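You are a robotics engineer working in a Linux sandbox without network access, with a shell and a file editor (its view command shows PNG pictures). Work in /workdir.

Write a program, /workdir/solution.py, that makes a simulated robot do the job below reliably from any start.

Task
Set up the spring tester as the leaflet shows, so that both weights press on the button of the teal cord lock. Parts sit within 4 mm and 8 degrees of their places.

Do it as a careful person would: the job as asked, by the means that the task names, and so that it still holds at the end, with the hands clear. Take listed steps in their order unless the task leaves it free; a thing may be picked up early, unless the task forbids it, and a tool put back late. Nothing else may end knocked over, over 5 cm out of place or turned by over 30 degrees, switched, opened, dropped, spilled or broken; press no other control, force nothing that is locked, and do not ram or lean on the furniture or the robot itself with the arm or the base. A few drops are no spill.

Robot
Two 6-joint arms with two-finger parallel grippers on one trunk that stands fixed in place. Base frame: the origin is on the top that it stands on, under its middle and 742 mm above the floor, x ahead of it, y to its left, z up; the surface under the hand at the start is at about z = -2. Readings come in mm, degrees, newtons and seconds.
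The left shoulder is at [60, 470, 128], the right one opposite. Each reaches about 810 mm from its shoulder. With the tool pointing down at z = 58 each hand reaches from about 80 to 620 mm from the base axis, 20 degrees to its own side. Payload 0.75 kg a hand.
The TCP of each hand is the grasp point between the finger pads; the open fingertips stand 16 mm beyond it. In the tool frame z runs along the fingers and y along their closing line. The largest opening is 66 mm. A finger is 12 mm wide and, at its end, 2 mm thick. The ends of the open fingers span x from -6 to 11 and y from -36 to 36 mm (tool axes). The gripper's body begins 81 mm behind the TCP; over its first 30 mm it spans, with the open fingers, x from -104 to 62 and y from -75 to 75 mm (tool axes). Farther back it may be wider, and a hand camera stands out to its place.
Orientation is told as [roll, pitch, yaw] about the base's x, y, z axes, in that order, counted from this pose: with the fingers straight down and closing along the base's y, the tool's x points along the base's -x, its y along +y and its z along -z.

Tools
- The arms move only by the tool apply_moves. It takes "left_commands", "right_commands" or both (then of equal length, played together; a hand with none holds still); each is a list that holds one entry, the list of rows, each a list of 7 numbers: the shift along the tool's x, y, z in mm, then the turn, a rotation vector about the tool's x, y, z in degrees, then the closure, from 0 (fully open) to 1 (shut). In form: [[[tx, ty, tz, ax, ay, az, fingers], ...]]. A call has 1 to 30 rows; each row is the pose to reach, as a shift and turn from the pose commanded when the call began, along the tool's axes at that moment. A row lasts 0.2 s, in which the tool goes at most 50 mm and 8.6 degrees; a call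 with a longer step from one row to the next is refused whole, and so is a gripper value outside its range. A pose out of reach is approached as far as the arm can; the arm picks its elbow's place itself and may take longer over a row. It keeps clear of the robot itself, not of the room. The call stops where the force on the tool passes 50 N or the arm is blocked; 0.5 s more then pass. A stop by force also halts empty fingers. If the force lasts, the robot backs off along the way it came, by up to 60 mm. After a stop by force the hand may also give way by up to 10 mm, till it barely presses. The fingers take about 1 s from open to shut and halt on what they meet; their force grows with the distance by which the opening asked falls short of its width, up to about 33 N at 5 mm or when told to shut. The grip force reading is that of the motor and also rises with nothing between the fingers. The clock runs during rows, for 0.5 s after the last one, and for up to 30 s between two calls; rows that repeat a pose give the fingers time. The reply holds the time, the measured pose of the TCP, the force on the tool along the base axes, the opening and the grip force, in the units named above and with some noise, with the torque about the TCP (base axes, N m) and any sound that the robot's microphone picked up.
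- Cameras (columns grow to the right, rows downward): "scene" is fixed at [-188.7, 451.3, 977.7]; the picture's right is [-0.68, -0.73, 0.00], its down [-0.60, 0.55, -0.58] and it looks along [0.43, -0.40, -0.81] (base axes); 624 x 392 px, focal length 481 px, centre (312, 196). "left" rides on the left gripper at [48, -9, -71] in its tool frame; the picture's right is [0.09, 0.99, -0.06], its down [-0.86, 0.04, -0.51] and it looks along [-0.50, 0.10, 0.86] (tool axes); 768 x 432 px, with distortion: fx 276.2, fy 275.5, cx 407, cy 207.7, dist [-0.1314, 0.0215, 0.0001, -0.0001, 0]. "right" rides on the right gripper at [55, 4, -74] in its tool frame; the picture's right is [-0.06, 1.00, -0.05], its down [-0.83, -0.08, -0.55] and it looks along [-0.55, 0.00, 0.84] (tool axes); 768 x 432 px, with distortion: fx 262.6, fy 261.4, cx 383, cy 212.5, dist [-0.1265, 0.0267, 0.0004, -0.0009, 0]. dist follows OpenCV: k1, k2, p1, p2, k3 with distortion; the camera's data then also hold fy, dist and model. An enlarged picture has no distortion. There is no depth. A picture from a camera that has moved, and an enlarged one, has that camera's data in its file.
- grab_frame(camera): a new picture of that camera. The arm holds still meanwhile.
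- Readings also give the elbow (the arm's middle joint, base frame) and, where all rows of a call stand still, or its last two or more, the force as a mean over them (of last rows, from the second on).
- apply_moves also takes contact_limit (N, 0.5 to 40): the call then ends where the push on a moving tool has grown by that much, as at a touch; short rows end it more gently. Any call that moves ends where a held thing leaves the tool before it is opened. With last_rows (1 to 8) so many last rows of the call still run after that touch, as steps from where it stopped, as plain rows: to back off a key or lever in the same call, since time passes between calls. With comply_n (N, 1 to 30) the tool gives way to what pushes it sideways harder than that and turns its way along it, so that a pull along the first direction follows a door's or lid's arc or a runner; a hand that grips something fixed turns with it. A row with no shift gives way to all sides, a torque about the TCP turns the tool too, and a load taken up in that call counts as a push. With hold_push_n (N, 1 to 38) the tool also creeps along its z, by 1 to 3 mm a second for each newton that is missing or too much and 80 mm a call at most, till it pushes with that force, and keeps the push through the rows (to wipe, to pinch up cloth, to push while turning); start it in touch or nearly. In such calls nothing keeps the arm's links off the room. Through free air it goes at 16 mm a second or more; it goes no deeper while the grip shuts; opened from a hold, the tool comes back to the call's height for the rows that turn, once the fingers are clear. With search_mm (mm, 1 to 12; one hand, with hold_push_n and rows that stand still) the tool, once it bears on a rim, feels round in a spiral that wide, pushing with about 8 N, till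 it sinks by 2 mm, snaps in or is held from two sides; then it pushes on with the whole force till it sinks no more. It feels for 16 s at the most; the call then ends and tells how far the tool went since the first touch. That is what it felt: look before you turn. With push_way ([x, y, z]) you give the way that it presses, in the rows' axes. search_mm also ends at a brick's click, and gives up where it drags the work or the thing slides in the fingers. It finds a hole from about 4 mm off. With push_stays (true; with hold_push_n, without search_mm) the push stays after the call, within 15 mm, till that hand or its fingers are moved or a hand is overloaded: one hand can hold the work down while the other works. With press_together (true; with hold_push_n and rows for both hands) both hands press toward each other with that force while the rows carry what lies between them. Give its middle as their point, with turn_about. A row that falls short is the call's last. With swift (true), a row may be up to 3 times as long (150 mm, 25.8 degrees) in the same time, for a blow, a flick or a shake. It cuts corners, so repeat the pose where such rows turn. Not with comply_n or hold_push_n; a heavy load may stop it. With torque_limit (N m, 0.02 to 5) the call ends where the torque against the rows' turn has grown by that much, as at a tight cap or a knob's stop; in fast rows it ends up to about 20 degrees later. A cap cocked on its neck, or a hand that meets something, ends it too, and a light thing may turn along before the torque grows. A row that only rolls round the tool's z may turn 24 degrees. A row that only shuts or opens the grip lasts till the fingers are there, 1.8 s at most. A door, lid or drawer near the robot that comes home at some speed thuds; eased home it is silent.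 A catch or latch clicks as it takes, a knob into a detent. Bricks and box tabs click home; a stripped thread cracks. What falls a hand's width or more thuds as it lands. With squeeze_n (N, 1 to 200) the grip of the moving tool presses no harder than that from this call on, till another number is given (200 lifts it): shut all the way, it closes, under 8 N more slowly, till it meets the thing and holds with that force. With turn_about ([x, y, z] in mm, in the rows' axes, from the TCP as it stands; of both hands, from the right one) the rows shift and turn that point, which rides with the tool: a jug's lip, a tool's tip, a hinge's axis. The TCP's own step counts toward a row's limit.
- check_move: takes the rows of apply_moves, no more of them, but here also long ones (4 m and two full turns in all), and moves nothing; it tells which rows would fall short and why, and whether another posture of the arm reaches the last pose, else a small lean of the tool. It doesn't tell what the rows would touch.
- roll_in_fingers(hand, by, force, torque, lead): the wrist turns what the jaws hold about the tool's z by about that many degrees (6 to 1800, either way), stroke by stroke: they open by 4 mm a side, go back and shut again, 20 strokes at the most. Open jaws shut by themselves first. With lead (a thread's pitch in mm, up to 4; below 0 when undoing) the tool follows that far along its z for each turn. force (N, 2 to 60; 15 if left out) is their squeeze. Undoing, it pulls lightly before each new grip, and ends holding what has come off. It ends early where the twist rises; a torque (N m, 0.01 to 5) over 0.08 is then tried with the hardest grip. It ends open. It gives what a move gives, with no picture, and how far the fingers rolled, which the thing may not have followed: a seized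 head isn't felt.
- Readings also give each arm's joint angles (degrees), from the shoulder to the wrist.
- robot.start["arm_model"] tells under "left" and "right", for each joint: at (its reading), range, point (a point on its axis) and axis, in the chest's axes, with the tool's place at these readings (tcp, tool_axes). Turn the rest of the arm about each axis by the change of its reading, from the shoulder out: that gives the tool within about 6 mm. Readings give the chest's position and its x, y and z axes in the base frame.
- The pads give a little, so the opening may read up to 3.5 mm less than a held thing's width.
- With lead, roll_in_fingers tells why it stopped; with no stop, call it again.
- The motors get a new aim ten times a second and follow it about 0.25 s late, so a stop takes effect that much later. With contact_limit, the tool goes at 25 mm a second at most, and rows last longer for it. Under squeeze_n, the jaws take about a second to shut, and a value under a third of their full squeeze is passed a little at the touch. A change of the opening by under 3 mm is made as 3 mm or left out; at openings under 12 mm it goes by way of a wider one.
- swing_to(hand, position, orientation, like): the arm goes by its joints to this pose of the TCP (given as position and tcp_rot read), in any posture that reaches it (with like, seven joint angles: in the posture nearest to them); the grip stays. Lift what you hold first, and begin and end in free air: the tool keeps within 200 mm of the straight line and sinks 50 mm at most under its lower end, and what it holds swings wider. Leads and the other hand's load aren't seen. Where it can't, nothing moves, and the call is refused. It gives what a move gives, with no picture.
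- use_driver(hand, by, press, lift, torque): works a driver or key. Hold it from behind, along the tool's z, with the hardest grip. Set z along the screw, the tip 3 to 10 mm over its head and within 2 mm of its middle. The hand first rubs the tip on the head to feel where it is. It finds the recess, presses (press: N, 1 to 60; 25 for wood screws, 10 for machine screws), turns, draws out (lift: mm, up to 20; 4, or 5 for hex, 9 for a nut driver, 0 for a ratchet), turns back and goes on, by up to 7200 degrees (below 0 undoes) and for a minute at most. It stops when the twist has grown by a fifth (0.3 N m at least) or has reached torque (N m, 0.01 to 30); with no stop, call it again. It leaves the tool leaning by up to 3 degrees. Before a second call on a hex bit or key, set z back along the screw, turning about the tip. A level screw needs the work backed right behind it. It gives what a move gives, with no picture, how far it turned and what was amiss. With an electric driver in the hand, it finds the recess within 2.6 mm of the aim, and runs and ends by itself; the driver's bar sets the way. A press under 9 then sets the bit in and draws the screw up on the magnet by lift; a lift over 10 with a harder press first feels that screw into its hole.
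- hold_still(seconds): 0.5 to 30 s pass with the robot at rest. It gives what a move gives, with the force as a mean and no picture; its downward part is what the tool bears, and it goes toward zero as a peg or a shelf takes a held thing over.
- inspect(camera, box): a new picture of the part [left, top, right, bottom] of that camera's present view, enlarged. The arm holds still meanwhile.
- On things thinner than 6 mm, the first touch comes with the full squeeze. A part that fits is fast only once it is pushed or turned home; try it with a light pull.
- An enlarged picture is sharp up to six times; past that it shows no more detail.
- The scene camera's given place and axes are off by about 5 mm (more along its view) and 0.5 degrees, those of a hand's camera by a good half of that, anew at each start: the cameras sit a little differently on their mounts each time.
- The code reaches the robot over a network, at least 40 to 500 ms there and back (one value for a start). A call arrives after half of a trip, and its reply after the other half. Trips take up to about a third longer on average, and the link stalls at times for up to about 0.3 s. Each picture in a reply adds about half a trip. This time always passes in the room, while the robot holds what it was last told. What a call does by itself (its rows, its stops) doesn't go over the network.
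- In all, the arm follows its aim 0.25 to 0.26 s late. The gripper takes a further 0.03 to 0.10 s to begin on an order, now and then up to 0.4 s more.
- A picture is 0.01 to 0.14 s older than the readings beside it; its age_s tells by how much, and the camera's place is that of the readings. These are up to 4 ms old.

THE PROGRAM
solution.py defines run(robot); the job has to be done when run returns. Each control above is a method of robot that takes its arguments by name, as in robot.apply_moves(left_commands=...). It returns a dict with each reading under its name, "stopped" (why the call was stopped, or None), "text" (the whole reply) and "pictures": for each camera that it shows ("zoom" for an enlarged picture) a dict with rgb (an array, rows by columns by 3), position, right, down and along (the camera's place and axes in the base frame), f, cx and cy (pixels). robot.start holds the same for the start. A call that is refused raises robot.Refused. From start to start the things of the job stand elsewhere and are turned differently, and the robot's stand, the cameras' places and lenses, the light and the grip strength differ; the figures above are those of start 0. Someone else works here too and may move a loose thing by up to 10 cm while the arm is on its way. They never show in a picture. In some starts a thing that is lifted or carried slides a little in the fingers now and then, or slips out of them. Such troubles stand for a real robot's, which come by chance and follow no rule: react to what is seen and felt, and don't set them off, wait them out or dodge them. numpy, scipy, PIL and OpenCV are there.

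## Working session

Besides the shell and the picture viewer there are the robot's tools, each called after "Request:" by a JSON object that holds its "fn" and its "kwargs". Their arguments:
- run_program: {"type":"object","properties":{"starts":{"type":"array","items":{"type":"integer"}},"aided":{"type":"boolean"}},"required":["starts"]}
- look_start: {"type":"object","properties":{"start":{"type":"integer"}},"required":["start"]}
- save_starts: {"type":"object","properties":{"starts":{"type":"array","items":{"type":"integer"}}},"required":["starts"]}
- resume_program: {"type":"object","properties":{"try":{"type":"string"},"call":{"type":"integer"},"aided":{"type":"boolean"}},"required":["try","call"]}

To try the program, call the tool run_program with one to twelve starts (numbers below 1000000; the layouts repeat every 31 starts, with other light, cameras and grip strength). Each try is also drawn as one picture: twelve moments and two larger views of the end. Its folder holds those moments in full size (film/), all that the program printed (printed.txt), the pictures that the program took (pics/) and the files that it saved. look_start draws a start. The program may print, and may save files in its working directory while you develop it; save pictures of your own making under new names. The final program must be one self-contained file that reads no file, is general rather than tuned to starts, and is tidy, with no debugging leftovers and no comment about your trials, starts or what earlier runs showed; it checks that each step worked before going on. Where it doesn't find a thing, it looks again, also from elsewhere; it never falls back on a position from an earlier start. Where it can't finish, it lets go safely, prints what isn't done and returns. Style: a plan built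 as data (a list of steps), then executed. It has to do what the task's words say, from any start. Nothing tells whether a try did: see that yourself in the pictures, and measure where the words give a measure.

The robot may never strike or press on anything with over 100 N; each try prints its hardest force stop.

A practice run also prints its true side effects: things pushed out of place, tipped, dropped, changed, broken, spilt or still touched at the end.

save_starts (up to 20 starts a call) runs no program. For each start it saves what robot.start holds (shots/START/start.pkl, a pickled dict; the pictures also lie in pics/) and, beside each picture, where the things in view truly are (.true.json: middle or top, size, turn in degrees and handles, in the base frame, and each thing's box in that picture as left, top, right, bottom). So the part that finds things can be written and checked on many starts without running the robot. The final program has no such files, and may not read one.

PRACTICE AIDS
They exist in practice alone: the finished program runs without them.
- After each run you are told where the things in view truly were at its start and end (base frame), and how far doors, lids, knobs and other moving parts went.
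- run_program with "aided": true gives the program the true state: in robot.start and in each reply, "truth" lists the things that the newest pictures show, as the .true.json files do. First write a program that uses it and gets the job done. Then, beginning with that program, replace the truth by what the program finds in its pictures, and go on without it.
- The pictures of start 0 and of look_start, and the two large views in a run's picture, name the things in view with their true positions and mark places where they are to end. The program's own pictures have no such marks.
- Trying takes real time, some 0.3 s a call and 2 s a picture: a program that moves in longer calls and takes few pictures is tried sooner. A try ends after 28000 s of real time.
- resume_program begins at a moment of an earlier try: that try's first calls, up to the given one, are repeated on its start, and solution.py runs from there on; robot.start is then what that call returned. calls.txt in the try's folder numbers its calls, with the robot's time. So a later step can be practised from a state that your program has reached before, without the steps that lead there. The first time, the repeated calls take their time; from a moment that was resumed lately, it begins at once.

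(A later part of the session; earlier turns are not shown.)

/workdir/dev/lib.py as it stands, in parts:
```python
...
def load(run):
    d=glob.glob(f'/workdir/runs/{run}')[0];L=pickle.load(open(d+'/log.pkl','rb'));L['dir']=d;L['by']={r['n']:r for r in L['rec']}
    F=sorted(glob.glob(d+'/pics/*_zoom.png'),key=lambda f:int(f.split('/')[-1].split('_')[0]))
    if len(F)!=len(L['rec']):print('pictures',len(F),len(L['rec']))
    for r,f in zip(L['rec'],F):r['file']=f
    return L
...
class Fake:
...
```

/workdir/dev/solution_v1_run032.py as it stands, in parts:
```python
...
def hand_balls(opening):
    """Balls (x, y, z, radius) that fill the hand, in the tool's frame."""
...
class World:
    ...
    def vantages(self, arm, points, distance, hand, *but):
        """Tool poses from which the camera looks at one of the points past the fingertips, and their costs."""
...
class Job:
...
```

Request:
{"fn": "run_program", "kwargs": {"starts": [20,21,22,23,24,25,26,27,28,29,30]}}

```text
start 20: the program ran to its end; ended at 1218 s after 601 calls; force stops 0; side effects: none; picture: runs/032_start20/film.png
truly, at the start (base frame, mm): tester base middle [310.0, 103.0, -1.0], turned -109.0 degrees; brass nest middle [149.0, 172.0, -2.0], turned 118.0 degrees; cord lock middle [417.0, -24.0, -4.0], turned -132.0 degrees; tester post middle [303.0, 355.0, 32.0], turned 173.0 degrees; tester post middle [353.0, 359.0, 32.0], turned 116.0 degrees; guide bridge middle [470.0, 221.0, -3.0], turned -78.0 degrees; push rod middle [359.0, 4.0, 36.0], turned 180.0 degrees; ring weight middle [119.0, 69.0, -1.0], turned -34.0 degrees; ring weight middle [306.0, -54.0, -1.0], turned -1.0 degrees; teal lock button middle [424.0, -15.0, -4.0], slid to -0.0 (shut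 0.0, open 4.0); tester rack middle [331.0, 315.0, 1.0], turned -85.0 degrees; leaflet middle [606.0, -32.0, 123.0], turned -91.0 degrees; barrel rack middle [183.0, -365.0, -1.0], turned -30.0 degrees
truly, at the end (base frame, mm): tester base middle [310.0, 103.0, -1.0], turned -109.0 degrees; brass nest middle [311.0, 102.0, 10.0], turned 150.0 degrees; cord lock middle [311.0, 102.0, 18.0], turned 174.0 degrees; tester post middle [297.0, 63.0, 28.0], turned 134.0 degrees; tester post middle [324.0, 142.0, 28.0], turned 92.0 degrees; guide bridge middle [310.0, 103.0, 55.0], turned -109.0 degrees; push rod middle [309.0, 103.0, 77.0], turned -163.0 degrees; ring weight middle [309.0, 103.0, 81.0], turned -8.0 degrees; ring weight middle [308.0, 103.0, 99.0], turned 10.0 degrees; large lock barrel middle [216.0, -383.0, 16.0], turned -20.0 degrees; tester rack middle [331.0, 315.0, 1.0], turned -85.0 degrees; barrel rack middle [183.0, -365.0, -1.0], turned -30.0 degrees; leaflet middle [540.0, -610.0, 123.0], turned -86.0 degrees; teal lock button middle [311.0, 102.0, 28.0], slid to 1.3 (shut 0.0, open 4.0)
truly, parts that move: teal lock button slides from 0 (shut) to 4 (open) mm: -0 at the start, -0 to 1.3 on the way, 1.3 at the end
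cord lock into the nest, button up: the left arm stopped: stopped in row 26 (left hand): the held thing left the tool; the commanded pose is now the measured one
The spring tester is set up.

start 21: the program ran to its end; ended at 145 s after 75 calls; force stops 0; side effects: none; picture: runs/032_start21/film.png
truly, at the start (base frame, mm): tester base middle [369.0, 209.0, 2.0], turned -100.0 degrees; brass nest middle [203.0, 122.0, 1.0], turned 169.0 degrees; tester post middle [329.0, 414.0, 35.0], turned 38.0 degrees; tester post middle [369.0, 443.0, 35.0], turned -156.0 degrees; guide bridge middle [143.0, -3.0, 0.0], turned 172.0 degrees; push rod middle [335.0, 68.0, 39.0], turned -57.0 degrees; ring weight middle [266.0, 156.0, 2.0], turned 43.0 degrees; ring weight middle [282.0, -20.0, 2.0], turned 66.0 degrees; leaflet middle [455.0, -506.0, 126.0], turned -117.0 degrees; tester rack middle [374.0, 395.0, 4.0], turned -54.0 degrees; button rack middle [159.0, -624.0, 2.0], turned -102.0 degrees; large lock barrel middle [132.0, -315.0, 19.0], turned -93.0 degrees; large lock barrel middle [141.0, -277.0, 19.0], turned -138.0 degrees; barrel rack middle [141.0, -277.0, 2.0], turned -103.0 degrees; large lock barrel middle [149.0, -240.0, 19.0], turned -78.0 degrees; leaflet middle [575.0, 92.0, 126.0], turned -99.0 degrees
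truly, at the end (base frame, mm): tester base middle [369.0, 209.0, 2.0], turned -100.0 degrees; brass nest middle [203.0, 122.0, 1.0], turned 169.0 degrees; cord lock middle [214.0, 60.0, -1.0], turned 76.0 degrees; tester post middle [329.0, 414.0, 35.0], turned 38.0 degrees; tester post middle [369.0, 443.0, 35.0], turned -156.0 degrees; guide bridge middle [143.0, -3.0, 0.0], turned 172.0 degrees; push rod middle [335.0, 68.0, 39.0], turned -57.0 degrees; ring weight middle [266.0, 156.0, 2.0], turned 43.0 degrees; ring weight middle [282.0, -20.0, 2.0], turned 66.0 degrees; leaflet middle [455.0, -506.0, 126.0], turned -117.0 degrees; tester rack middle [374.0, 395.0, 4.0], turned -54.0 degrees; large lock barrel middle [132.0, -315.0, 19.0], turned -93.0 degrees; large lock barrel middle [141.0, -277.0, 19.0], turned -138.0 degrees; large lock barrel middle [149.0, -240.0, 19.0], turned -78.0 degrees; barrel rack middle [141.0, -277.0, 2.0], turned -103.0 degrees; button rack middle [159.0, -624.0, 2.0], turned -102.0 degrees
truly, parts that move: teal lock button slides from 0 (shut) to 4 (open) mm: -0 at the start, -0 to -0 on the way, -0 at the end
measure the arms against the base: the right hand has no room to look from
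measure the arms against the base: the right hand has no room to look from
measure the arms against the base: the right hand has no room to look from
measure the arms against the base: the right hand has no room to look from
measure the arms against the base: the right hand has no room to look from
measure the arms against the base: the right hand has no room to look from
measure the arms against the base: the right hand has no room to look from
Not done: measure the arms against the base; find the parts; nest into the base's pocket; cord lock into the nest, button up; first post into the base; second post into the base; bridge onto the posts; push rod through the bridge; first weight onto the rod; second weight onto the rod; check the tester from the side; take both hands away

start 22: the program ran to its end; ended at 1147 s after 523 calls; force stops 0; side effects: none; picture: runs/032_start22/film.png
truly, at the start (base frame, mm): tester base middle [199.0, -43.0, 8.0], turned 0.0 degrees; brass nest middle [263.0, -231.0, 7.0], turned -77.0 degrees; cord lock middle [177.0, -126.0, 4.0], turned -38.0 degrees; tester post middle [281.0, 139.0, 41.0], turned 11.0 degrees; tester post middle [330.0, 147.0, 41.0], turned -19.0 degrees; guide bridge middle [293.0, -82.0, 6.0], turned 89.0 degrees; push rod middle [265.0, 293.0, 44.0], turned -9.0 degrees; ring weight middle [345.0, -220.0, 8.0], turned 21.0 degrees; ring weight middle [240.0, -166.0, 8.0], turned -167.0 degrees; leaflet middle [516.0, -76.0, 131.0], turned -86.0 degrees; tester rack middle [312.0, 101.0, 10.0], turned -81.0 degrees; teal lock button middle [168.0, -119.0, 4.0], slid to -0.0 (shut 0.0, open 4.0); large lock barrel middle [209.0, -455.0, 24.0], turned -75.0 degrees
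truly, at the end (base frame, mm): tester base middle [199.0, -42.0, 8.0], turned 1.0 degrees; brass nest middle [199.0, -43.0, 19.0], turned -45.0 degrees; cord lock middle [199.0, -43.0, 26.0], turned -31.0 degrees; tester post middle [241.0, -42.0, 37.0], turned -17.0 degrees; tester post middle [157.0, -43.0, 37.0], turned -62.0 degrees; guide bridge middle [198.0, -42.0, 64.0], turned 1.0 degrees; push rod middle [198.0, -42.0, 85.0], turned -49.0 degrees; ring weight middle [198.0, -42.0, 90.0], turned 46.0 degrees; ring weight middle [198.0, -41.0, 108.0], turned -155.0 degrees; large lock barrel middle [209.0, -455.0, 24.0], turned -75.0 degrees; large lock barrel middle [202.0, -492.0, 24.0], turned -135.0 degrees; large lock barrel middle [196.0, -530.0, 24.0], turned -90.0 degrees; barrel rack middle [202.0, -492.0, 8.0], turned -100.0 degrees; leaflet middle [562.0, -628.0, 131.0], turned -96.0 degrees
truly, parts that move: teal lock button slides from 0 (shut) to 4 (open) mm: -0 at the start, -0 to 1.2 on the way, 1.2 at the end
The spring tester is set up.

start 23: the program ran to its end; ended at 971 s after 527 calls; force stops 0; side effects: none; picture: runs/032_start23/film.png
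truly, at the start (base frame, mm): tester base middle [327.0, 0.0, 2.0], turned 160.0 degrees; brass nest middle [228.0, -193.0, 1.0], turned 76.0 degrees; cord lock middle [255.0, 106.0, -2.0], turned -77.0 degrees; tester post middle [236.0, 262.0, 35.0], turned 125.0 degrees; tester post middle [284.0, 276.0, 35.0], turned -7.0 degrees; guide bridge middle [164.0, 0.0, 0.0], turned -160.0 degrees; push rod middle [82.0, 82.0, 39.0], turned 108.0 degrees; ring weight middle [230.0, 72.0, 2.0], turned 97.0 degrees; ring weight middle [432.0, -247.0, 2.0], turned 112.0 degrees; tester rack middle [272.0, 229.0, 4.0], turned -73.0 degrees; teal lock button middle [252.0, 117.0, -2.0], slid to -0.0 (shut 0.0, open 4.0); leaflet middle [538.0, 188.0, 126.0], turned -74.0 degrees; large lock barrel middle [309.0, -366.0, 19.0], turned -18.0 degrees; large lock barrel middle [337.0, -392.0, 19.0], turned -78.0 degrees; barrel rack middle [337.0, -392.0, 2.0], turned -43.0 degrees; large lock barrel middle [365.0, -418.0, 19.0], turned -33.0 degrees
truly, at the end (base frame, mm): tester base middle [327.0, 0.0, 2.0], turned 160.0 degrees; brass nest middle [327.0, -1.0, 13.0], turned 84.0 degrees; cord lock middle [327.0, 0.0, 21.0], turned -51.0 degrees; tester post middle [288.0, 14.0, 31.0], turned 103.0 degrees; tester post middle [366.0, -15.0, 31.0], turned -37.0 degrees; guide bridge middle [327.0, 0.0, 58.0], turned -20.0 degrees; push rod middle [327.0, 1.0, 80.0], turned 83.0 degrees; ring weight middle [328.0, 1.0, 84.0], turned 110.0 degrees; ring weight middle [327.0, 1.0, 102.0], turned 150.0 degrees; large lock barrel middle [337.0, -392.0, 19.0], turned -78.0 degrees; large lock barrel middle [365.0, -418.0, 19.0], turned -33.0 degrees; large lock barrel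 middle [309.0, -366.0, 19.0], turned -18.0 degrees; barrel rack middle [337.0, -392.0, 2.0], turned -43.0 degrees; tester rack middle [272.0, 229.0, 4.0], turned -73.0 degrees; leaflet middle [538.0, 188.0, 126.0], turned -74.0 degrees; leaflet middle [629.0, -551.0, 126.0], turned -52.0 degrees
truly, parts that move: teal lock button slides from 0 (shut) to 4 (open) mm: -0 at the start, -0 to 1.2 on the way, 1.2 at the end
cord lock into the nest, button up: the cord lock can't be made out in the fingers
The spring tester is set up.

start 24: the program ran to its end; ended at 867 s after 499 calls; force stops 0; side effects: none; picture: runs/032_start24/film.png
truly, at the start (base frame, mm): tester base middle [208.0, 85.0, 8.0], turned -17.0 degrees; brass nest middle [132.0, -58.0, 7.0], turned 60.0 degrees; cord lock middle [359.0, 190.0, 4.0], turned -79.0 degrees; tester post middle [186.0, 271.0, 41.0], turned 80.0 degrees; tester post middle [234.0, 285.0, 41.0], turned -50.0 degrees; guide bridge middle [337.0, -192.0, 6.0], turned 88.0 degrees; push rod middle [328.0, -3.0, 45.0], turned 89.0 degrees; ring weight middle [335.0, -66.0, 8.0], turned -11.0 degrees; ring weight middle [210.0, -40.0, 8.0], turned -68.0 degrees; tester rack middle [222.0, 238.0, 10.0], turned -73.0 degrees; teal lock button middle [357.0, 202.0, 4.0], slid to -0.0 (shut 0.0, open 4.0); leaflet middle [568.0, 135.0, 132.0], turned -92.0 degrees
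truly, at the end (base frame, mm): tester base middle [208.0, 85.0, 8.0], turned -17.0 degrees; brass nest middle [208.0, 84.0, 19.0], turned 61.0 degrees; cord lock middle [208.0, 84.0, 27.0], turned 87.0 degrees; tester post middle [248.0, 72.0, 37.0], turned 76.0 degrees; tester post middle [168.0, 97.0, 37.0], turned -83.0 degrees; guide bridge middle [208.0, 85.0, 64.0], turned 163.0 degrees; push rod middle [207.0, 85.0, 86.0], turned 73.0 degrees; ring weight middle [208.0, 86.0, 108.0], turned -14.0 degrees; ring weight middle [207.0, 85.0, 90.0], turned -71.0 degrees; large lock barrel middle [304.0, -455.0, 25.0], turned -65.0 degrees; large lock barrel middle [271.0, -436.0, 25.0], turned -5.0 degrees; large lock barrel middle [337.0, -474.0, 25.0], turned -20.0 degrees; barrel rack middle [304.0, -455.0, 8.0], turned -30.0 degrees; tester rack middle [222.0, 238.0, 10.0], turned -73.0 degrees; leaflet middle [635.0, -579.0, 132.0], turned -82.0 degrees
truly, parts that move: teal lock button slides from 0 (shut) to 4 (open) mm: -0 at the start, -0 to 1.2 on the way, 1.2 at the end
The spring tester is set up.

start 25: the program ran to its end; ended at 2899 s after 1426 calls; force stops 0; side effects: none; picture: runs/032_start25/film.png
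truly, at the start (base frame, mm): tester base middle [204.0, -1.0, 7.0], turned -35.0 degrees; brass nest middle [66.0, -151.0, 6.0], turned -121.0 degrees; cord lock middle [359.0, -44.0, 3.0], turned -43.0 degrees; tester post middle [177.0, 286.0, 40.0], turned 0.0 degrees; tester post middle [224.0, 303.0, 40.0], turned 117.0 degrees; guide bridge middle [323.0, -226.0, 5.0], turned -119.0 degrees; push rod middle [177.0, 139.0, 43.0], turned -26.0 degrees; ring weight middle [44.0, -201.0, 7.0], turned 98.0 degrees; ring weight middle [296.0, 127.0, 7.0], turned -98.0 degrees; teal lock button middle [351.0, -37.0, 3.0], slid to -0.0 (shut 0.0, open 4.0); tester rack middle [215.0, 255.0, 9.0], turned -70.0 degrees; leaflet middle [543.0, 114.0, 130.0], turned -96.0 degrees; large lock barrel middle [286.0, -365.0, 23.0], turned -59.0 degrees; large lock barrel middle [290.0, -403.0, 23.0], turned -119.0 degrees; barrel rack middle [290.0, -403.0, 7.0], turned -84.0 degrees
truly, at the end (base frame, mm): tester base middle [204.0, 0.0, 7.0], turned -35.0 degrees; brass nest middle [204.0, 1.0, 18.0], turned 142.0 degrees; cord lock middle [204.0, 1.0, 25.0], turned -138.0 degrees; tester post middle [238.0, -24.0, 36.0], turned 22.0 degrees; tester post middle [169.0, 25.0, 36.0], turned 93.0 degrees; guide bridge middle [204.0, 0.0, 63.0], turned -35.0 degrees; push rod middle [204.0, -1.0, 84.0], turned -29.0 degrees; ring weight middle [204.0, -1.0, 107.0], turned 88.0 degrees; ring weight middle [204.0, -1.0, 89.0], turned -144.0 degrees; large lock barrel middle [294.0, -441.0, 23.0], turned -74.0 degrees; large lock barrel middle [290.0, -403.0, 23.0], turned -119.0 degrees; large lock barrel middle [286.0, -365.0, 23.0], turned -59.0 degrees; barrel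 rack middle [290.0, -403.0, 7.0], turned -84.0 degrees; leaflet middle [550.0, -551.0, 130.0], turned -59.0 degrees; tester rack middle [215.0, 256.0, 9.0], turned -71.0 degrees; leaflet middle [544.0, 114.0, 130.0], turned -96.0 degrees
truly, parts that move: teal lock button slides from 0 (shut) to 4 (open) mm: -0 at the start, -0 to 1.4 on the way, 1.2 at the end
nest into the base's pocket: the right arm stopped: stopped in row 17 (right hand): the held thing left the tool; the commanded pose is now the measured one
second post into the base: the fingers do not hold the post
second weight onto the rod: no hand can get at the weight
second weight onto the rod: no hand can get at the weight
second weight onto the rod: the fingers do not hold the weight
The spring tester is set up.

start 26: the program ran to its end; ended at 1167 s after 575 calls; force stops 0; side effects: none; picture: runs/032_start26/film.png
truly, at the start (base frame, mm): tester base middle [359.0, 100.0, 3.0], turned -43.0 degrees; brass nest middle [339.0, -103.0, 2.0], turned -135.0 degrees; cord lock middle [259.0, 418.0, -1.0], turned -26.0 degrees; tester post middle [390.0, 311.0, 36.0], turned 116.0 degrees; tester post middle [439.0, 304.0, 36.0], turned -162.0 degrees; guide bridge middle [199.0, 3.0, 1.0], turned -128.0 degrees; push rod middle [128.0, 221.0, 40.0], turned 177.0 degrees; ring weight middle [120.0, -178.0, 3.0], turned 68.0 degrees; ring weight middle [401.0, -116.0, 3.0], turned -56.0 degrees; leaflet middle [461.0, -512.0, 127.0], turned -110.0 degrees; teal lock button middle [248.0, 423.0, -1.0], slid to -0.0 (shut 0.0, open 4.0); large lock barrel middle [188.0, -316.0, 20.0], turned -39.0 degrees; tester rack middle [408.0, 266.0, 5.0], turned -98.0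 degrees; large lock barrel middle [163.0, -287.0, 20.0], turned -84.0 degrees; barrel rack middle [163.0, -287.0, 3.0], turned -49.0 degrees; large lock barrel middle [138.0, -259.0, 20.0], turned -24.0 degrees
truly, at the end (base frame, mm): tester base middle [359.0, 100.0, 3.0], turned -43.0 degrees; brass nest middle [358.0, 100.0, 14.0], turned -121.0 degrees; cord lock middle [359.0, 100.0, 22.0], turned -65.0 degrees; tester post middle [390.0, 71.0, 32.0], turned 96.0 degrees; tester post middle [328.0, 128.0, 32.0], turned 163.0 degrees; guide bridge middle [359.0, 100.0, 59.0], turned -43.0 degrees; push rod middle [359.0, 101.0, 80.0], turned -154.0 degrees; ring weight middle [359.0, 101.0, 103.0], turned 9.0 degrees; ring weight middle [358.0, 101.0, 85.0], turned -14.0 degrees; leaflet middle [461.0, -512.0, 127.0], turned -110.0 degrees; large lock barrel middle [188.0, -316.0, 20.0], turned -39.0 degrees; tester rack middle [408.0, 266.0, 5.0], turned -99.0 degrees; large lock barrel middle [163.0, -287.0, 20.0], turned -84.0 degrees; barrel rack middle [163.0, -287.0, 3.0], turned -49.0 degrees; large lock barrel middle [138.0, -259.0, 20.0], turned -24.0 degrees; teal lock button middle [359.0, 100.0, 32.0], slid to 1.2 (shut 0.0, open 4.0)
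truly, parts that move: teal lock button slides from 0 (shut) to 4 (open) mm: -0 at the start, -0 to 1.2 on the way, 1.2 at the end
The spring tester is set up.

start 27: the program ran to its end; ended at 1175 s after 614 calls; force stops 0; side effects: none; picture: runs/032_start27/film.png
truly, at the start (base frame, mm): tester base middle [328.0, 33.0, 6.0], turned -39.0 degrees; brass nest middle [283.0, 192.0, 5.0], turned -54.0 degrees; cord lock middle [331.0, 144.0, 2.0], turned 169.0 degrees; tester post middle [170.0, 351.0, 39.0], turned -57.0 degrees; tester post middle [219.0, 343.0, 39.0], turned -90.0 degrees; guide bridge middle [230.0, -206.0, 4.0], turned 68.0 degrees; push rod middle [386.0, 203.0, 42.0], turned 74.0 degrees; ring weight middle [25.0, -102.0, 6.0], turned -69.0 degrees; ring weight middle [357.0, -108.0, 6.0], turned 106.0 degrees; tester rack middle [189.0, 306.0, 8.0], turned -98.0 degrees; teal lock button middle [343.0, 142.0, 2.0], slid to -0.0 (shut 0.0, open 4.0); leaflet middle [569.0, 95.0, 129.0], turned -96.0 degrees; barrel rack middle [199.0, -350.0, 6.0], turned -67.0 degrees; large lock barrel middle [213.0, -385.0, 22.0], turned -57.0 degrees
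truly, at the end (base frame, mm): tester base middle [328.0, 33.0, 6.0], turned -39.0 degrees; brass nest middle [327.0, 34.0, 17.0], turned -50.0 degrees; cord lock middle [327.0, 34.0, 24.0], turned -84.0 degrees; tester post middle [361.0, 7.0, 35.0], turned -23.0 degrees; tester post middle [295.0, 59.0, 35.0], turned -110.0 degrees; guide bridge middle [328.0, 33.0, 62.0], turned 141.0 degrees; push rod middle [329.0, 33.0, 83.0], turned 50.0 degrees; ring weight middle [329.0, 32.0, 106.0], turned 174.0 degrees; ring weight middle [329.0, 33.0, 88.0], turned 113.0 degrees; leaflet middle [434.0, -558.0, 129.0], turned -85.0 degrees; large lock barrel middle [213.0, -385.0, 22.0], turned -57.0 degrees; large lock barrel middle [199.0, -350.0, 22.0], turned -102.0 degrees; barrel rack middle [199.0, -350.0, 6.0], turned -67.0 degrees; tester rack middle [188.0, 306.0, 8.0], turned -98.0 degrees
truly, parts that move: teal lock button slides from 0 (shut) to 4 (open) mm: -0 at the start, -0 to 1.2 on the way, 1.2 at the end
first post into the base: the left arm stopped: stopped in row 19 (left hand): the held thing left the tool; the commanded pose is now the measured one
The spring tester is set up.

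start 28: the program ran to its end; ended at 1007 s after 568 calls; force stops 0; side effects: none; picture: runs/032_start28/film.png
truly, at the start (base frame, mm): tester base middle [310.0, 67.0, 2.0], turned -102.0 degrees; brass nest middle [235.0, -28.0, 1.0], turned -9.0 degrees; cord lock middle [190.0, -30.0, -2.0], turned -106.0 degrees; tester post middle [236.0, 310.0, 35.0], turned -47.0 degrees; tester post middle [269.0, 273.0, 35.0], turned -37.0 degrees; guide bridge middle [304.0, -242.0, 0.0], turned 75.0 degrees; push rod middle [134.0, 97.0, 38.0], turned 92.0 degrees; ring weight middle [225.0, -175.0, 2.0], turned -44.0 degrees; ring weight middle [296.0, -56.0, 2.0], turned -55.0 degrees; leaflet middle [570.0, -28.0, 125.0], turned -81.0 degrees; tester rack middle [221.0, 264.0, 4.0], turned -139.0 degrees; large lock barrel middle [209.0, -447.0, 18.0], turned -23.0 degrees
truly, at the end (base frame, mm): tester base middle [310.0, 67.0, 2.0], turned -102.0 degrees; brass nest middle [310.0, 68.0, 13.0], turned -9.0 degrees; cord lock middle [310.0, 68.0, 20.0], turned 34.0 degrees; tester post middle [301.0, 26.0, 31.0], turned -55.0 degrees; tester post middle [318.0, 109.0, 31.0], turned -97.0 degrees; guide bridge middle [309.0, 68.0, 58.0], turned 78.0 degrees; push rod middle [308.0, 68.0, 79.0], turned 110.0 degrees; ring weight middle [308.0, 67.0, 102.0], turned 35.0 degrees; ring weight middle [308.0, 68.0, 84.0], turned -22.0 degrees; large lock barrel middle [235.0, -475.0, 18.0], turned -83.0 degrees; large lock barrel middle [260.0, -503.0, 18.0], turned -38.0 degrees; large lock barrel middle [209.0, -447.0, 18.0], turned -23.0 degrees; barrel rack middle [235.0, -475.0, 2.0], turned -48.0 degrees; tester rack middle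 [221.0, 264.0, 4.0], turned -139.0 degrees; leaflet middle [513.0, -644.0, 125.0], turned -108.0 degrees
truly, parts that move: teal lock button slides from 0 (shut) to 4 (open) mm: -0 at the start, -0 to 1.2 on the way, 1.2 at the end
first post into the base: the post caught on the rim
second weight onto the rod: the right arm stopped: stopped in row 6 (right hand): the held thing left the tool; the commanded pose is now the measured one
The spring tester is set up.

start 29: the program ran to its end; ended at 953 s after 528 calls; force stops 0; side effects: none; picture: runs/032_start29/film.png
truly, at the start (base frame, mm): tester base middle [209.0, 52.0, 2.0], turned -96.0 degrees; brass nest middle [282.0, -138.0, 1.0], turned 82.0 degrees; cord lock middle [387.0, 103.0, -2.0], turned -35.0 degrees; tester post middle [252.0, 241.0, 35.0], turned -30.0 degrees; tester post middle [302.0, 239.0, 35.0], turned 133.0 degrees; guide bridge middle [166.0, -168.0, 0.0], turned 106.0 degrees; push rod middle [169.0, 315.0, 38.0], turned 38.0 degrees; ring weight middle [367.0, -109.0, 2.0], turned -95.0 degrees; ring weight middle [404.0, -162.0, 2.0], turned 133.0 degrees; leaflet middle [535.0, 86.0, 125.0], turned -80.0 degrees; teal lock button middle [378.0, 109.0, -2.0], slid to -0.0 (shut 0.0, open 4.0); tester rack middle [275.0, 198.0, 4.0], turned -92.0 degrees; large lock barrel middle [280.0, -395.0, 18.0], turned -74.0 degrees
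truly, at the end (base frame, mm): tester base middle [209.0, 52.0, 2.0], turned -96.0 degrees; brass nest middle [209.0, 52.0, 13.0], turned 106.0 degrees; cord lock middle [209.0, 52.0, 20.0], turned 9.0 degrees; tester post middle [204.0, 10.0, 31.0], turned -48.0 degrees; tester post middle [214.0, 94.0, 31.0], turned 100.0 degrees; guide bridge middle [209.0, 52.0, 58.0], turned 84.0 degrees; push rod middle [208.0, 53.0, 79.0], turned 48.0 degrees; ring weight middle [207.0, 54.0, 102.0], turned -73.0 degrees; ring weight middle [208.0, 53.0, 84.0], turned 171.0 degrees; large lock barrel middle [280.0, -395.0, 18.0], turned -74.0 degrees; large lock barrel middle [274.0, -433.0, 18.0], turned -134.0 degrees; large lock barrel middle [268.0, -470.0, 18.0], turned -89.0 degrees; barrel rack middle [274.0, -433.0, 2.0], turned -99.0 degrees; tester rack middle [275.0, 198.0, 4.0], turned -92.0 degrees; leaflet middle [603.0, -546.0, 125.0], turned -77.0 degrees
truly, parts that move: teal lock button slides from 0 (shut) to 4 (open) mm: -0 at the start, -0 to 1.2 on the way, 1.2 at the end
The spring tester is set up.

start 30: the program ran to its end; ended at 1133 s after 509 calls; force stops 0; side effects: none; picture: runs/032_start30/film.png
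truly, at the start (base frame, mm): tester base middle [197.0, 9.0, 0.0], turned -138.0 degrees; brass nest middle [216.0, -206.0, -1.0], turned 16.0 degrees; cord lock middle [335.0, 314.0, -4.0], turned -110.0 degrees; tester post middle [329.0, 213.0, 33.0], turned -134.0 degrees; tester post middle [378.0, 208.0, 33.0], turned 168.0 degrees; guide bridge middle [182.0, -295.0, -2.0], turned -105.0 degrees; push rod middle [228.0, 349.0, 36.0], turned 88.0 degrees; ring weight middle [367.0, -130.0, 0.0], turned -98.0 degrees; ring weight middle [347.0, -220.0, 0.0], turned 127.0 degrees; leaflet middle [547.0, 23.0, 123.0], turned -86.0 degrees; teal lock button middle [339.0, 325.0, -4.0], slid to -0.0 (shut 0.0, open 4.0); tester rack middle [349.0, 168.0, 2.0], turned -96.0 degrees; large lock barrel middle [331.0, -402.0, 16.0], turned -35.0 degrees
truly, at the end (base frame, mm): tester base middle [197.0, 9.0, 0.0], turned -138.0 degrees; brass nest middle [197.0, 9.0, 11.0], turned 27.0 degrees; cord lock middle [197.0, 10.0, 18.0], turned 71.0 degrees; tester post middle [166.0, -19.0, 29.0], turned -177.0 degrees; tester post middle [229.0, 37.0, 29.0], turned 141.0 degrees; guide bridge middle [198.0, 9.0, 56.0], turned -138.0 degrees; push rod middle [198.0, 9.0, 77.0], turned 10.0 degrees; ring weight middle [198.0, 9.0, 82.0], turned -69.0 degrees; ring weight middle [199.0, 8.0, 100.0], turned 166.0 degrees; large lock barrel middle [331.0, -402.0, 16.0], turned -35.0 degrees; large lock barrel middle [350.0, -435.0, 16.0], turned -95.0 degrees; large lock barrel middle [369.0, -468.0, 16.0], turned -50.0 degrees; barrel rack middle [350.0, -435.0, 0.0], turned -60.0 degrees; tester rack middle [349.0, 169.0, 2.0], turned -95.0 degrees; leaflet middle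 [597.0, -621.0, 123.0], turned -84.0 degrees
truly, parts that move: teal lock button slides from 0 (shut) to 4 (open) mm: -0 at the start, -0 to 1.2 on the way, 1.2 at the end
The spring tester is set up.
```

```bash
cd /workdir && cp solution.py dev/solution_v1_run032.py && python3 - <<'E'
exec(open('dev/lib.py').read())
L=load('031_start132')
j=Job(Fake(L['start']));w=j.world
for base in ((369,209),(310,131),(359,100),(142,212),(204,-109),(400,280),(300,-200),(380,-100),(85,132)):
  for arm in j.arms:
    row=[]
    for d in (230,260,290,320,360,400,450,500):
        try:t,c=w.vantages(arm,np.array([*base,9.]),d,hand_balls(66));row.append(len(c))
        except Trouble:row.append(0)
    print(base,arm.side,row)
E
cat runs/032_start21/calls.txt | awk '{print $1,$4}' | tail -32 | paste -sd' '
```

```text
(369, 209) left [32, 34, 31, 32, 28, 20, 14, 7]
(369, 209) right [1, 1, 2, 2, 2, 2, 2, 2]
(310, 131) left [36, 32, 32, 29, 27, 20, 13, 7]
(310, 131) right [7, 7, 7, 6, 5, 4, 3, 2]
(359, 100) left [31, 30, 28, 24, 20, 14, 11, 8]
(359, 100) right [5, 5, 5, 5, 5, 4, 3, 3]
(142, 212) left [26, 25, 22, 23, 20, 19, 12, 4]
(142, 212) right [3, 3, 2, 2, 2, 2, 2, 2]
(204, -109) left [13, 9, 8, 8, 8, 7, 4, 3]
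(204, -109) right [42, 39, 37, 34, 30, 25, 17, 10]
(400, 280) left [23, 23, 25, 26, 25, 20, 12, 5]
(400, 280) right [0, 0, 0, 0, 0, 0, 1, 1]
(300, -200) left [4, 4, 3, 2, 3, 2, 2, 2]
(300, -200) right [41, 39, 38, 36, 33, 29, 20, 10]
(380, -100) left [5, 5, 5, 5, 5, 4, 3, 3]
(380, -100) right [28, 27, 24, 22, 20, 13, 12, 10]
(85, 132) left [30, 29, 27, 24, 20, 21, 13, 4]
(85, 132) right [7, 7, 7, 6, 4, 4, 3, 3]
44 apply_moves 45 apply_moves 46 hold_still 47 inspect 48 inspect 49 inspect 50 apply_moves 51 hold_still 52 inspect 53 inspect 54 apply_moves 55 apply_moves 56 hold_still 57 inspect 58 inspect 59 inspect 60 apply_moves 61 hold_still 62 hold_still 63 inspect 64 inspect 65 apply_moves 66 apply_moves 67 hold_still 68 inspect 69 inspect 70 apply_moves 71 hold_still 72 inspect 73 inspect 74 apply_moves 75 apply_moves
```

View /workdir/runs/032_start25/film.png

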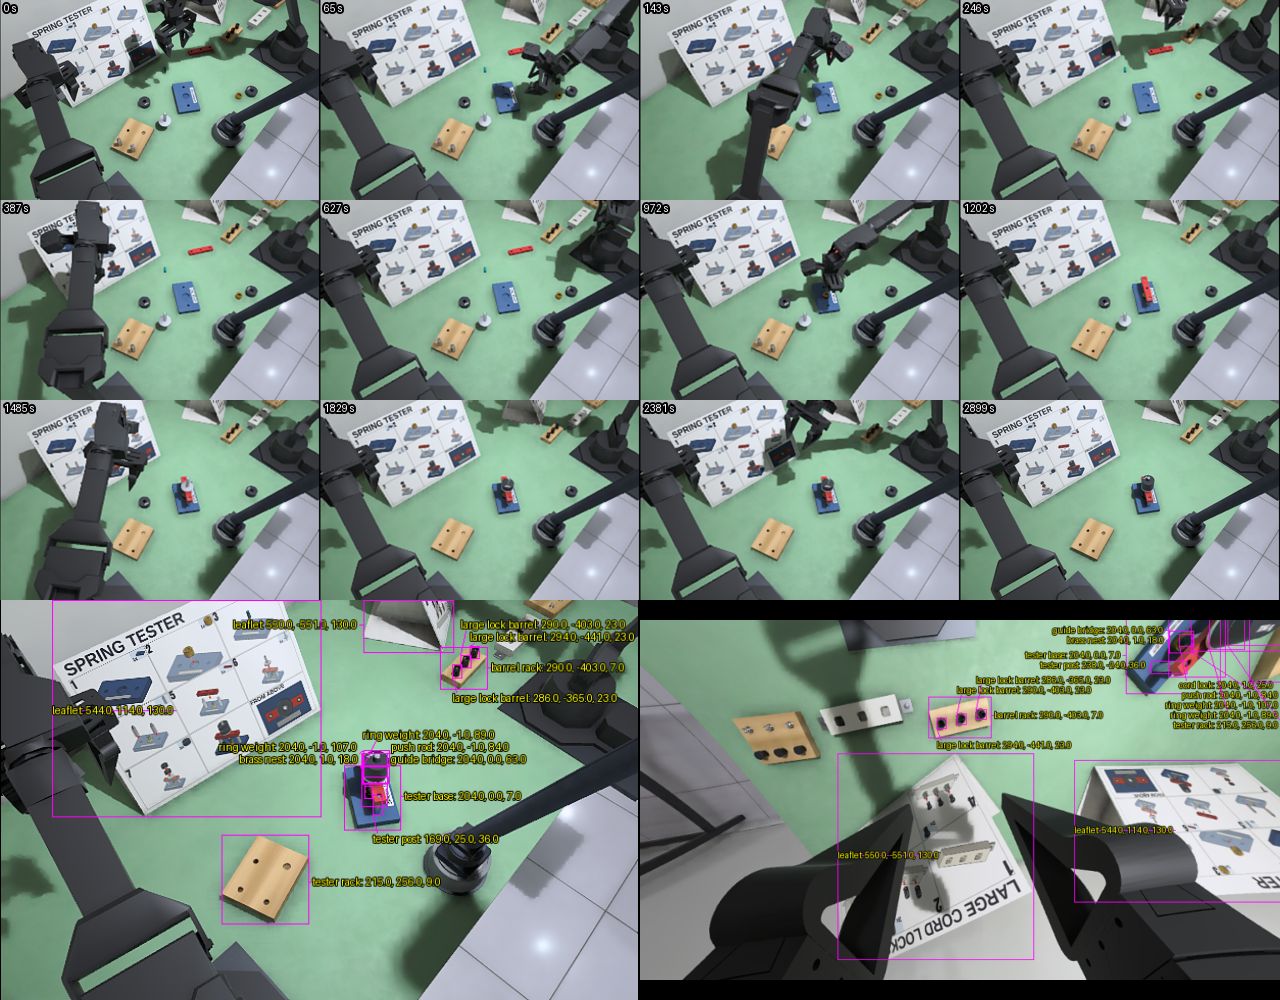

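```bash
cd /workdir && ls && wc -l src/*.py && cat src/e_world.py
```

```text
build.sh
debug.txt
dev
pics
runs
shots
solution.py
src
start0
tools
v
   96 src/a_geom.py
  229 src/b_arm.py
  201 src/c_shapes.py
  176 src/d_vision.py
  225 src/e_world.py
  519 src/f_job.py
 1446 total
# ---------------------------------------------------------------- what is where, and how to get there

PINCH = np.array([3.0, 0, 14.5])  # the gripping point between the fingertips
SPARE = 10.0  # how much wider than a thing the fingers open
Move = namedtuple("Move", "cost arm tool width goal")


def leaning(tilts):
    """Tool poses that point down and lean, with the camera's side low for positive tilts."""
    return frame(turns_about(1, -np.asarray(tilts, float)) @ TOOL_DOWN)


def aloft(tools, rise, kind):
    """Tool poses that much higher, from which the camera sees past a held thing."""
    aside = np.maximum(kind.aside[0], kind.aside[1] * tools[..., 2:3, 0])
    return shift(rise * Z - aside * unit(tools[..., :3, 0] * (1, 1, 0))) @ tools


HOLDS = leaning(np.arange(-135, 136, 7.5)) @ shift(-PINCH)


class World:
    def __init__(self, arms):
        self.arms = arms
        self.things = [Thing(kind) for kind in (BASE, RACK, BRIDGE, WEIGHT, WEIGHT, ROD, NEST, POST, POST, LOCK)]
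        self.base, self.rack, self.rod = (self.loose(kind)[0] for kind in (BASE, RACK, ROD))
        self.table = 0.0
        self.shunned = []  # arms and postures in which the present step has failed
        self.seen, self.bare = np.zeros((2, *MAP.shape[:2]), bool)
        # Until the table has been looked over, tall things may stand anywhere and leaflets all along the back.
        self.room, self.mapped = np.zeros(MAP.shape[:2]), False
        self.leaflets = [shift((380, y, 0)) for y in (-420, 0, 420)]

    def loose(self, kind):
        return [thing for thing in self.things if thing.kind is kind and thing.seat is None]

    def known(self):
        return [thing for thing in self.things if thing.score]

    def solids(self, *but):
        return [(TRUNK, np.eye(4))] + [(thing.shape, thing.pose) for thing in self.known() if thing not in but]

    def rivals(self, kind, pose):
        """The things, known to lie at a pose, that could be mistaken for one of a kind."""
        return [thing for thing in self.known() if kind in STEEL and thing.kind in STEEL and thing.seat is None
                and norm((thing.middle() - carry(pose, kind.shape.middle))[:2]) < 1.3 * thing.kind.size + 3]

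    def is_mistaken(self, kind, pose):
        """Whether what looks like a loose part is a fitted one, or a picture on a leaflet."""
        middle = carry(pose, kind.shape.middle)
        fitted = [carry(holder.pose, place) for holder in self.things for other, place in holder.bears if other is kind]
        return (any(norm(place - middle) < 12 for place in fitted)
                or self.mapped and any(LEAFLET.gap(carry(inverse(leaflet), middle)) < -3 for leaflet in self.leaflets))

    def note(self, thing, sighting):
        thing.pose, thing.score = sighting.pose, sighting.score
        if thing is self.base and self.rod.seat is not None:
            self.rod.pose = thing.pose @ self.rod.seat
        elif thing.seat is not None:
            thing.seat = inverse(self.base.pose) @ thing.pose

    def attach(self, thing, holder, x, z):
        """From now on a fitted part counts as a piece of its holder; the rod, which sways, stays apart."""
        if thing is self.rod:
            thing.seat = inverse(holder.pose) @ thing.pose
        else:
            holder.kind = replace(holder.kind, shape=holder.shape.joined(thing.shape, x, z))
            holder.bears.append((thing.kind, thing.shape.middle + (x, 0, z)))
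            self.things.remove(thing)

    def top_at(self, place, kind):
        """The height of what a thing would lie on at a place: the table, or a larger flat thing."""
        return self.table + max([0] + [
            thing.kind.deck for thing in self.known() if thing.shape.lines and thing.kind.size > kind.size + 5
            and thing.shape.gap(carry(inverse(thing.pose), (*place[:2], self.table + 7))) < 0])

    def map_table(self, view):
        tints, covered = view.from_above(self.table)
        covered[covered] = view.shows(MAP[covered] + self.table * Z, self.solids())
        self.seen |= covered
        self.bare |= covered & (blurred(is_table(*tints[:2]), 3) > 0.7)

    def map_obstacles(self):
        """Finds the two leaflets by their front feet; whatever else covers the table counts as clutter."""
        bare, covered = self.bare.astype(np.float32), (self.seen & ~self.bare).astype(np.float32)
        around = box(*[np.arange(-95, 96) * CELL] * 2, [0]).reshape(191, 191, 3)
        yaws, merits = np.arange(-40, 41, 2.0), []
        for yaw in yaws:
            depth, side, _ = np.moveaxis(around @ turn(yaw * Z), 2, 0)
            front, foot, under = (((abs(side) < 210) & (depth > a) & (depth < b)).astype(np.float32)
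                                  for a, b in ((-15, 0), (0, 15), (6, 180)))
            merits.append(np.minimum(cv2.filter2D(bare, -1, front), cv2.filter2D(covered, -1, foot))
                          - cv2.filter2D(bare, -1, foot + 0.3 * under) - 0.5 * cv2.filter2D(covered, -1, front))
        merits = np.array(merits) * (abs(MAP[..., 0] - 430) < 150)
        self.leaflets = []
        while len(self.leaflets) < 2 and merits.max() > 60:
            best, row, column = np.unravel_index(merits.argmax(), merits.shape)
            self.leaflets.append(frame(turn(yaws[best] * Z), MAP[row, column] + self.table * Z))
            merits *= abs(MAP[..., 1] - MAP[row, column, 1]) > 390
        clutter = (blurred(covered, 5) > 0.7) | (blurred(self.seen, 40) < 0.05)
        for shape, pose in self.solids():
            for z in (5, 38):
                clutter &= shape.gap(carry(inverse(pose), MAP + (self.table + z) * Z)) > 14
        self.room, self.mapped = CELL * cv2.distanceTransform(np.uint8(~clutter), cv2.DIST_L2, 5), True

    def gaps(self, arm, q, hand, *but, now=False):
        """How far the arm stays from each obstacle (rows) in each posture (columns).

        The other hand counts where it is `now`, or else at its home, to which it will have gone.
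        """
        centres, radii = arm.body(q, hand)
        cells = np.clip((centres[..., :2] - MAP[0, 0, :2]) / CELL + 0.5, 0, np.array(MAP.shape[:2]) - 1).astype(int)
        height, clutter = centres[..., 2] - self.table, 42 if self.mapped else 100
        room = self.room[cells[..., 0], cells[..., 1]]
        gaps = [height + 3, -FENCE.gap(centres), np.maximum(room - 4, height - clutter)]
        for shape, pose in (*self.solids(*but), *[(LEAFLET, pose) for pose in self.leaflets],
                            *[(HAND, other.tool() if now else other.home) for other in self.arms if other is not arm]):
            local = carry(inverse(pose), centres)
            gap = norm(local - shape.middle, axis=-1) - shape.radius
            close = gap < radii + 30
            gap[close] = shape.gap(local[close])
            gaps.append(gap)
        return (np.array(gaps) - radii).min(-1)

    def strain(self, arm, tools, hand, *but, margin=12.0):
        """How awkward and how cramped tool poses are; infinite for those that can't be taken."""
        q = arm.solve(tools)
        slack = np.minimum(q - LOWEST, HIGHEST - q)
        possible = (slack > 0).all(-1) & (tools[..., 2, 2] < -0.1)
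        q, slack, tools = q[possible], slack[possible], tools[possible]
        gaps = self.gaps(arm, q, hand, *but)
        cramped = np.maximum(1 - gaps / margin, 0) ** 2 + 2 * np.maximum(1 - 6 * gaps / margin, 0) ** 2
        cramped[gaps < -2] = np.inf
        awkward = (np.maximum(1 - slack / 20, 0) ** 2).sum(1) + (q[:, 3] / 150) ** 2 + (q[:, 5] / 220) ** 2
        awkward += (np.maximum(38 - q[:, 2], 0) / 10) ** 2  # a stretched arm aims badly
        awkward += sum(2 * np.exp(-(norm(q - posture, axis=1) / 25) ** 2)
                       for failed, posture in self.shunned if failed is arm)
        cost = np.full(possible.shape, np.inf)
        cost[possible] = cramped.sum(0) + awkward + 2 * (tools[:, 2, 0] + 0.2) ** 2 + 10 * tools[:, 2, 1] ** 2
        return cost

    def vantages(self, arm, points, distance, hand, *but):
        """Tool poses from which the camera looks at one of the points past the fingertips, and their costs."""
        ahead = arm.mount[:3, 3] + distance * unit(np.array([-0.27, 0, 1]))
        tools = (shift(np.reshape(points, (-1, 1, 1, 3))) @ ANY_SPIN[::2, None] @ leaning([-30, -10, 10, 30])
                 @ shift(-ahead)).reshape(-1, 4, 4)
        costs = self.strain(arm, tools, hand, *but, margin=40.0)
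        if not (costs < 4).any():
            raise Trouble(f"the {arm.side} hand has no room to look from")
        return tools[costs < 4], costs[costs < 4]

    def route(self, arm, goal, hand, *but):
        """Closely spaced postures that lead to a tool pose clear of everything, or None."""
        start, end = arm.q, arm.solve(goal)
        wanted = np.minimum(self.gaps(arm, np.array([start, end]), hand, *but, now=True).min(1) - 1, 20)
        lowest = min(arm.tool()[2, 3], goal[2, 3])
        if norm((goal - arm.tool())[:2, 3]) > 50 or abs(end - start).max() > 30:
            lowest = self.table + 110 + hand[:, 2].max()
        best = (-np.inf, None)
        detours = itertools.product((0, 40, 90, 140, 190), (0, 60, 130, 200, -61), *[(0, -35, -80)] * 2)
        for rise, inward, *ends in sorted(detours, key=norm):
            first, last = arm.raised(start, lowest + rise, ends[0]), arm.raised(end, lowest + rise, ends[1])
            corners = [start, first, arm.raised((first + last) / 2, lowest + rise, inward), last, end]
            way = np.vstack([np.linspace(a, b, 30) for a, b in zip(corners, corners[1:])])
            gaps = self.gaps(arm, way, hand, *but, now=True).min(1)
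            if (gaps >= wanted).all():
                return way
            best = max(best, ((gaps - np.minimum(wanted - 2, 4)).min(), way), key=lambda option: option[0])
        return best[1] if best[0] >= 0 else None

    def access(self, arm, tools, width, thing, rise):
        """The cost of coming down onto tool poses from that much higher."""
        hand = hand_balls(min(width + SPARE, WIDEST))
        costs = self.strain(arm, tools, hand, thing)
        for higher in (shift(rise / 2 * Z) @ tools, shift(rise * Z) @ tools, aloft(tools, rise, thing.kind)):
            possible = np.isfinite(costs)
            costs[possible] = np.maximum(costs[possible], self.strain(arm, higher[possible], hand, thing))
        return costs

    def holds(self, thing, pose, rise=30.0, travel=0.0):
        """For each arm, grip and tilt: the best tool pose for holding a thing at a pose, and its cost."""
        shape = (len(self.arms), len(thing.kind.grips), len(HOLDS))
        tools, costs = np.zeros((*shape, 4, 4)), np.zeros(shape)
        for (i, arm), (j, (grip, width)) in itertools.product(enumerate(self.arms), enumerate(thing.kind.grips)):
            options = pose @ np.array(thing.kind.spins)[:, None] @ nudge(grip) @ HOLDS
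            cost = self.access(arm, options, width, thing, rise) + 0.2 * j + grip[3] / 30
            cost += travel * arm.travel(options)
            tools[i, j], costs[i, j] = options[cost.argmin(0), range(len(HOLDS))], cost.min(0)
        return tools, costs

    def free_poses(self, thing):
        """Ways to lay a thing down on clear stretches of the table."""
        places = MAP[::6, ::6].reshape(-1, 3) + self.table * Z
        gaps = [shape.gap(carry(inverse(pose), places + z * Z)) for shape, pose in self.solids(thing) for z in (5, 38)]
        room = np.min([(self.room * self.bare)[::6, ::6].ravel(), *gaps], 0)
        merit = np.minimum(room, 80) - 0.15 * norm(places - (230, 0, 0), axis=1)
        merit[room <= thing.shape.radius + 8] = -np.inf
        for _ in range(7):
            if np.isfinite(merit.max()):
                place = places[merit.argmax()]
                merit[norm(places - place, axis=1) < 70] = -np.inf
                for rest in thing.kind.parks:
                    stands = abs(turn(rest)[2, 2]) > 0.99 and not thing.shape.lines
                    for yaw in range(0, 360, 360 if stands else 45):
                        yield thing.kind.lying(rest, yaw, place)

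    def plan(self, thing, goal, rise, travel):
        """The best way to take a thing to its goal, or else to a place on the table that leads on to it."""
        tools, taking = self.holds(thing, thing.pose, travel=travel)
        placing = self.holds(thing, goal, rise)
        placing = placing[1] + 60 * placing[0][..., 2, 0] ** 4

        def best(costs, pose):
            arm, grip, tilt = np.unravel_index(costs.argmin(), costs.shape)
            return Move(costs.min(), self.arms[arm], tools[arm, grip, tilt], thing.kind.grips[grip][1], pose)

        moves = [best(taking + placing, None)]
        if moves[0].cost > 6:
            relays = [(pose, self.holds(thing, pose)[1] + 1.5) for pose in self.free_poses(thing)]
            for _ in range(3):
                placing = np.min([placing] + [there + (there + placing).min() for _, there in relays], 0)
            moves += [best(taking + there + (there + placing).min(), pose) for pose, there in relays]
        return min(moves, key=lambda move: move.cost)
```

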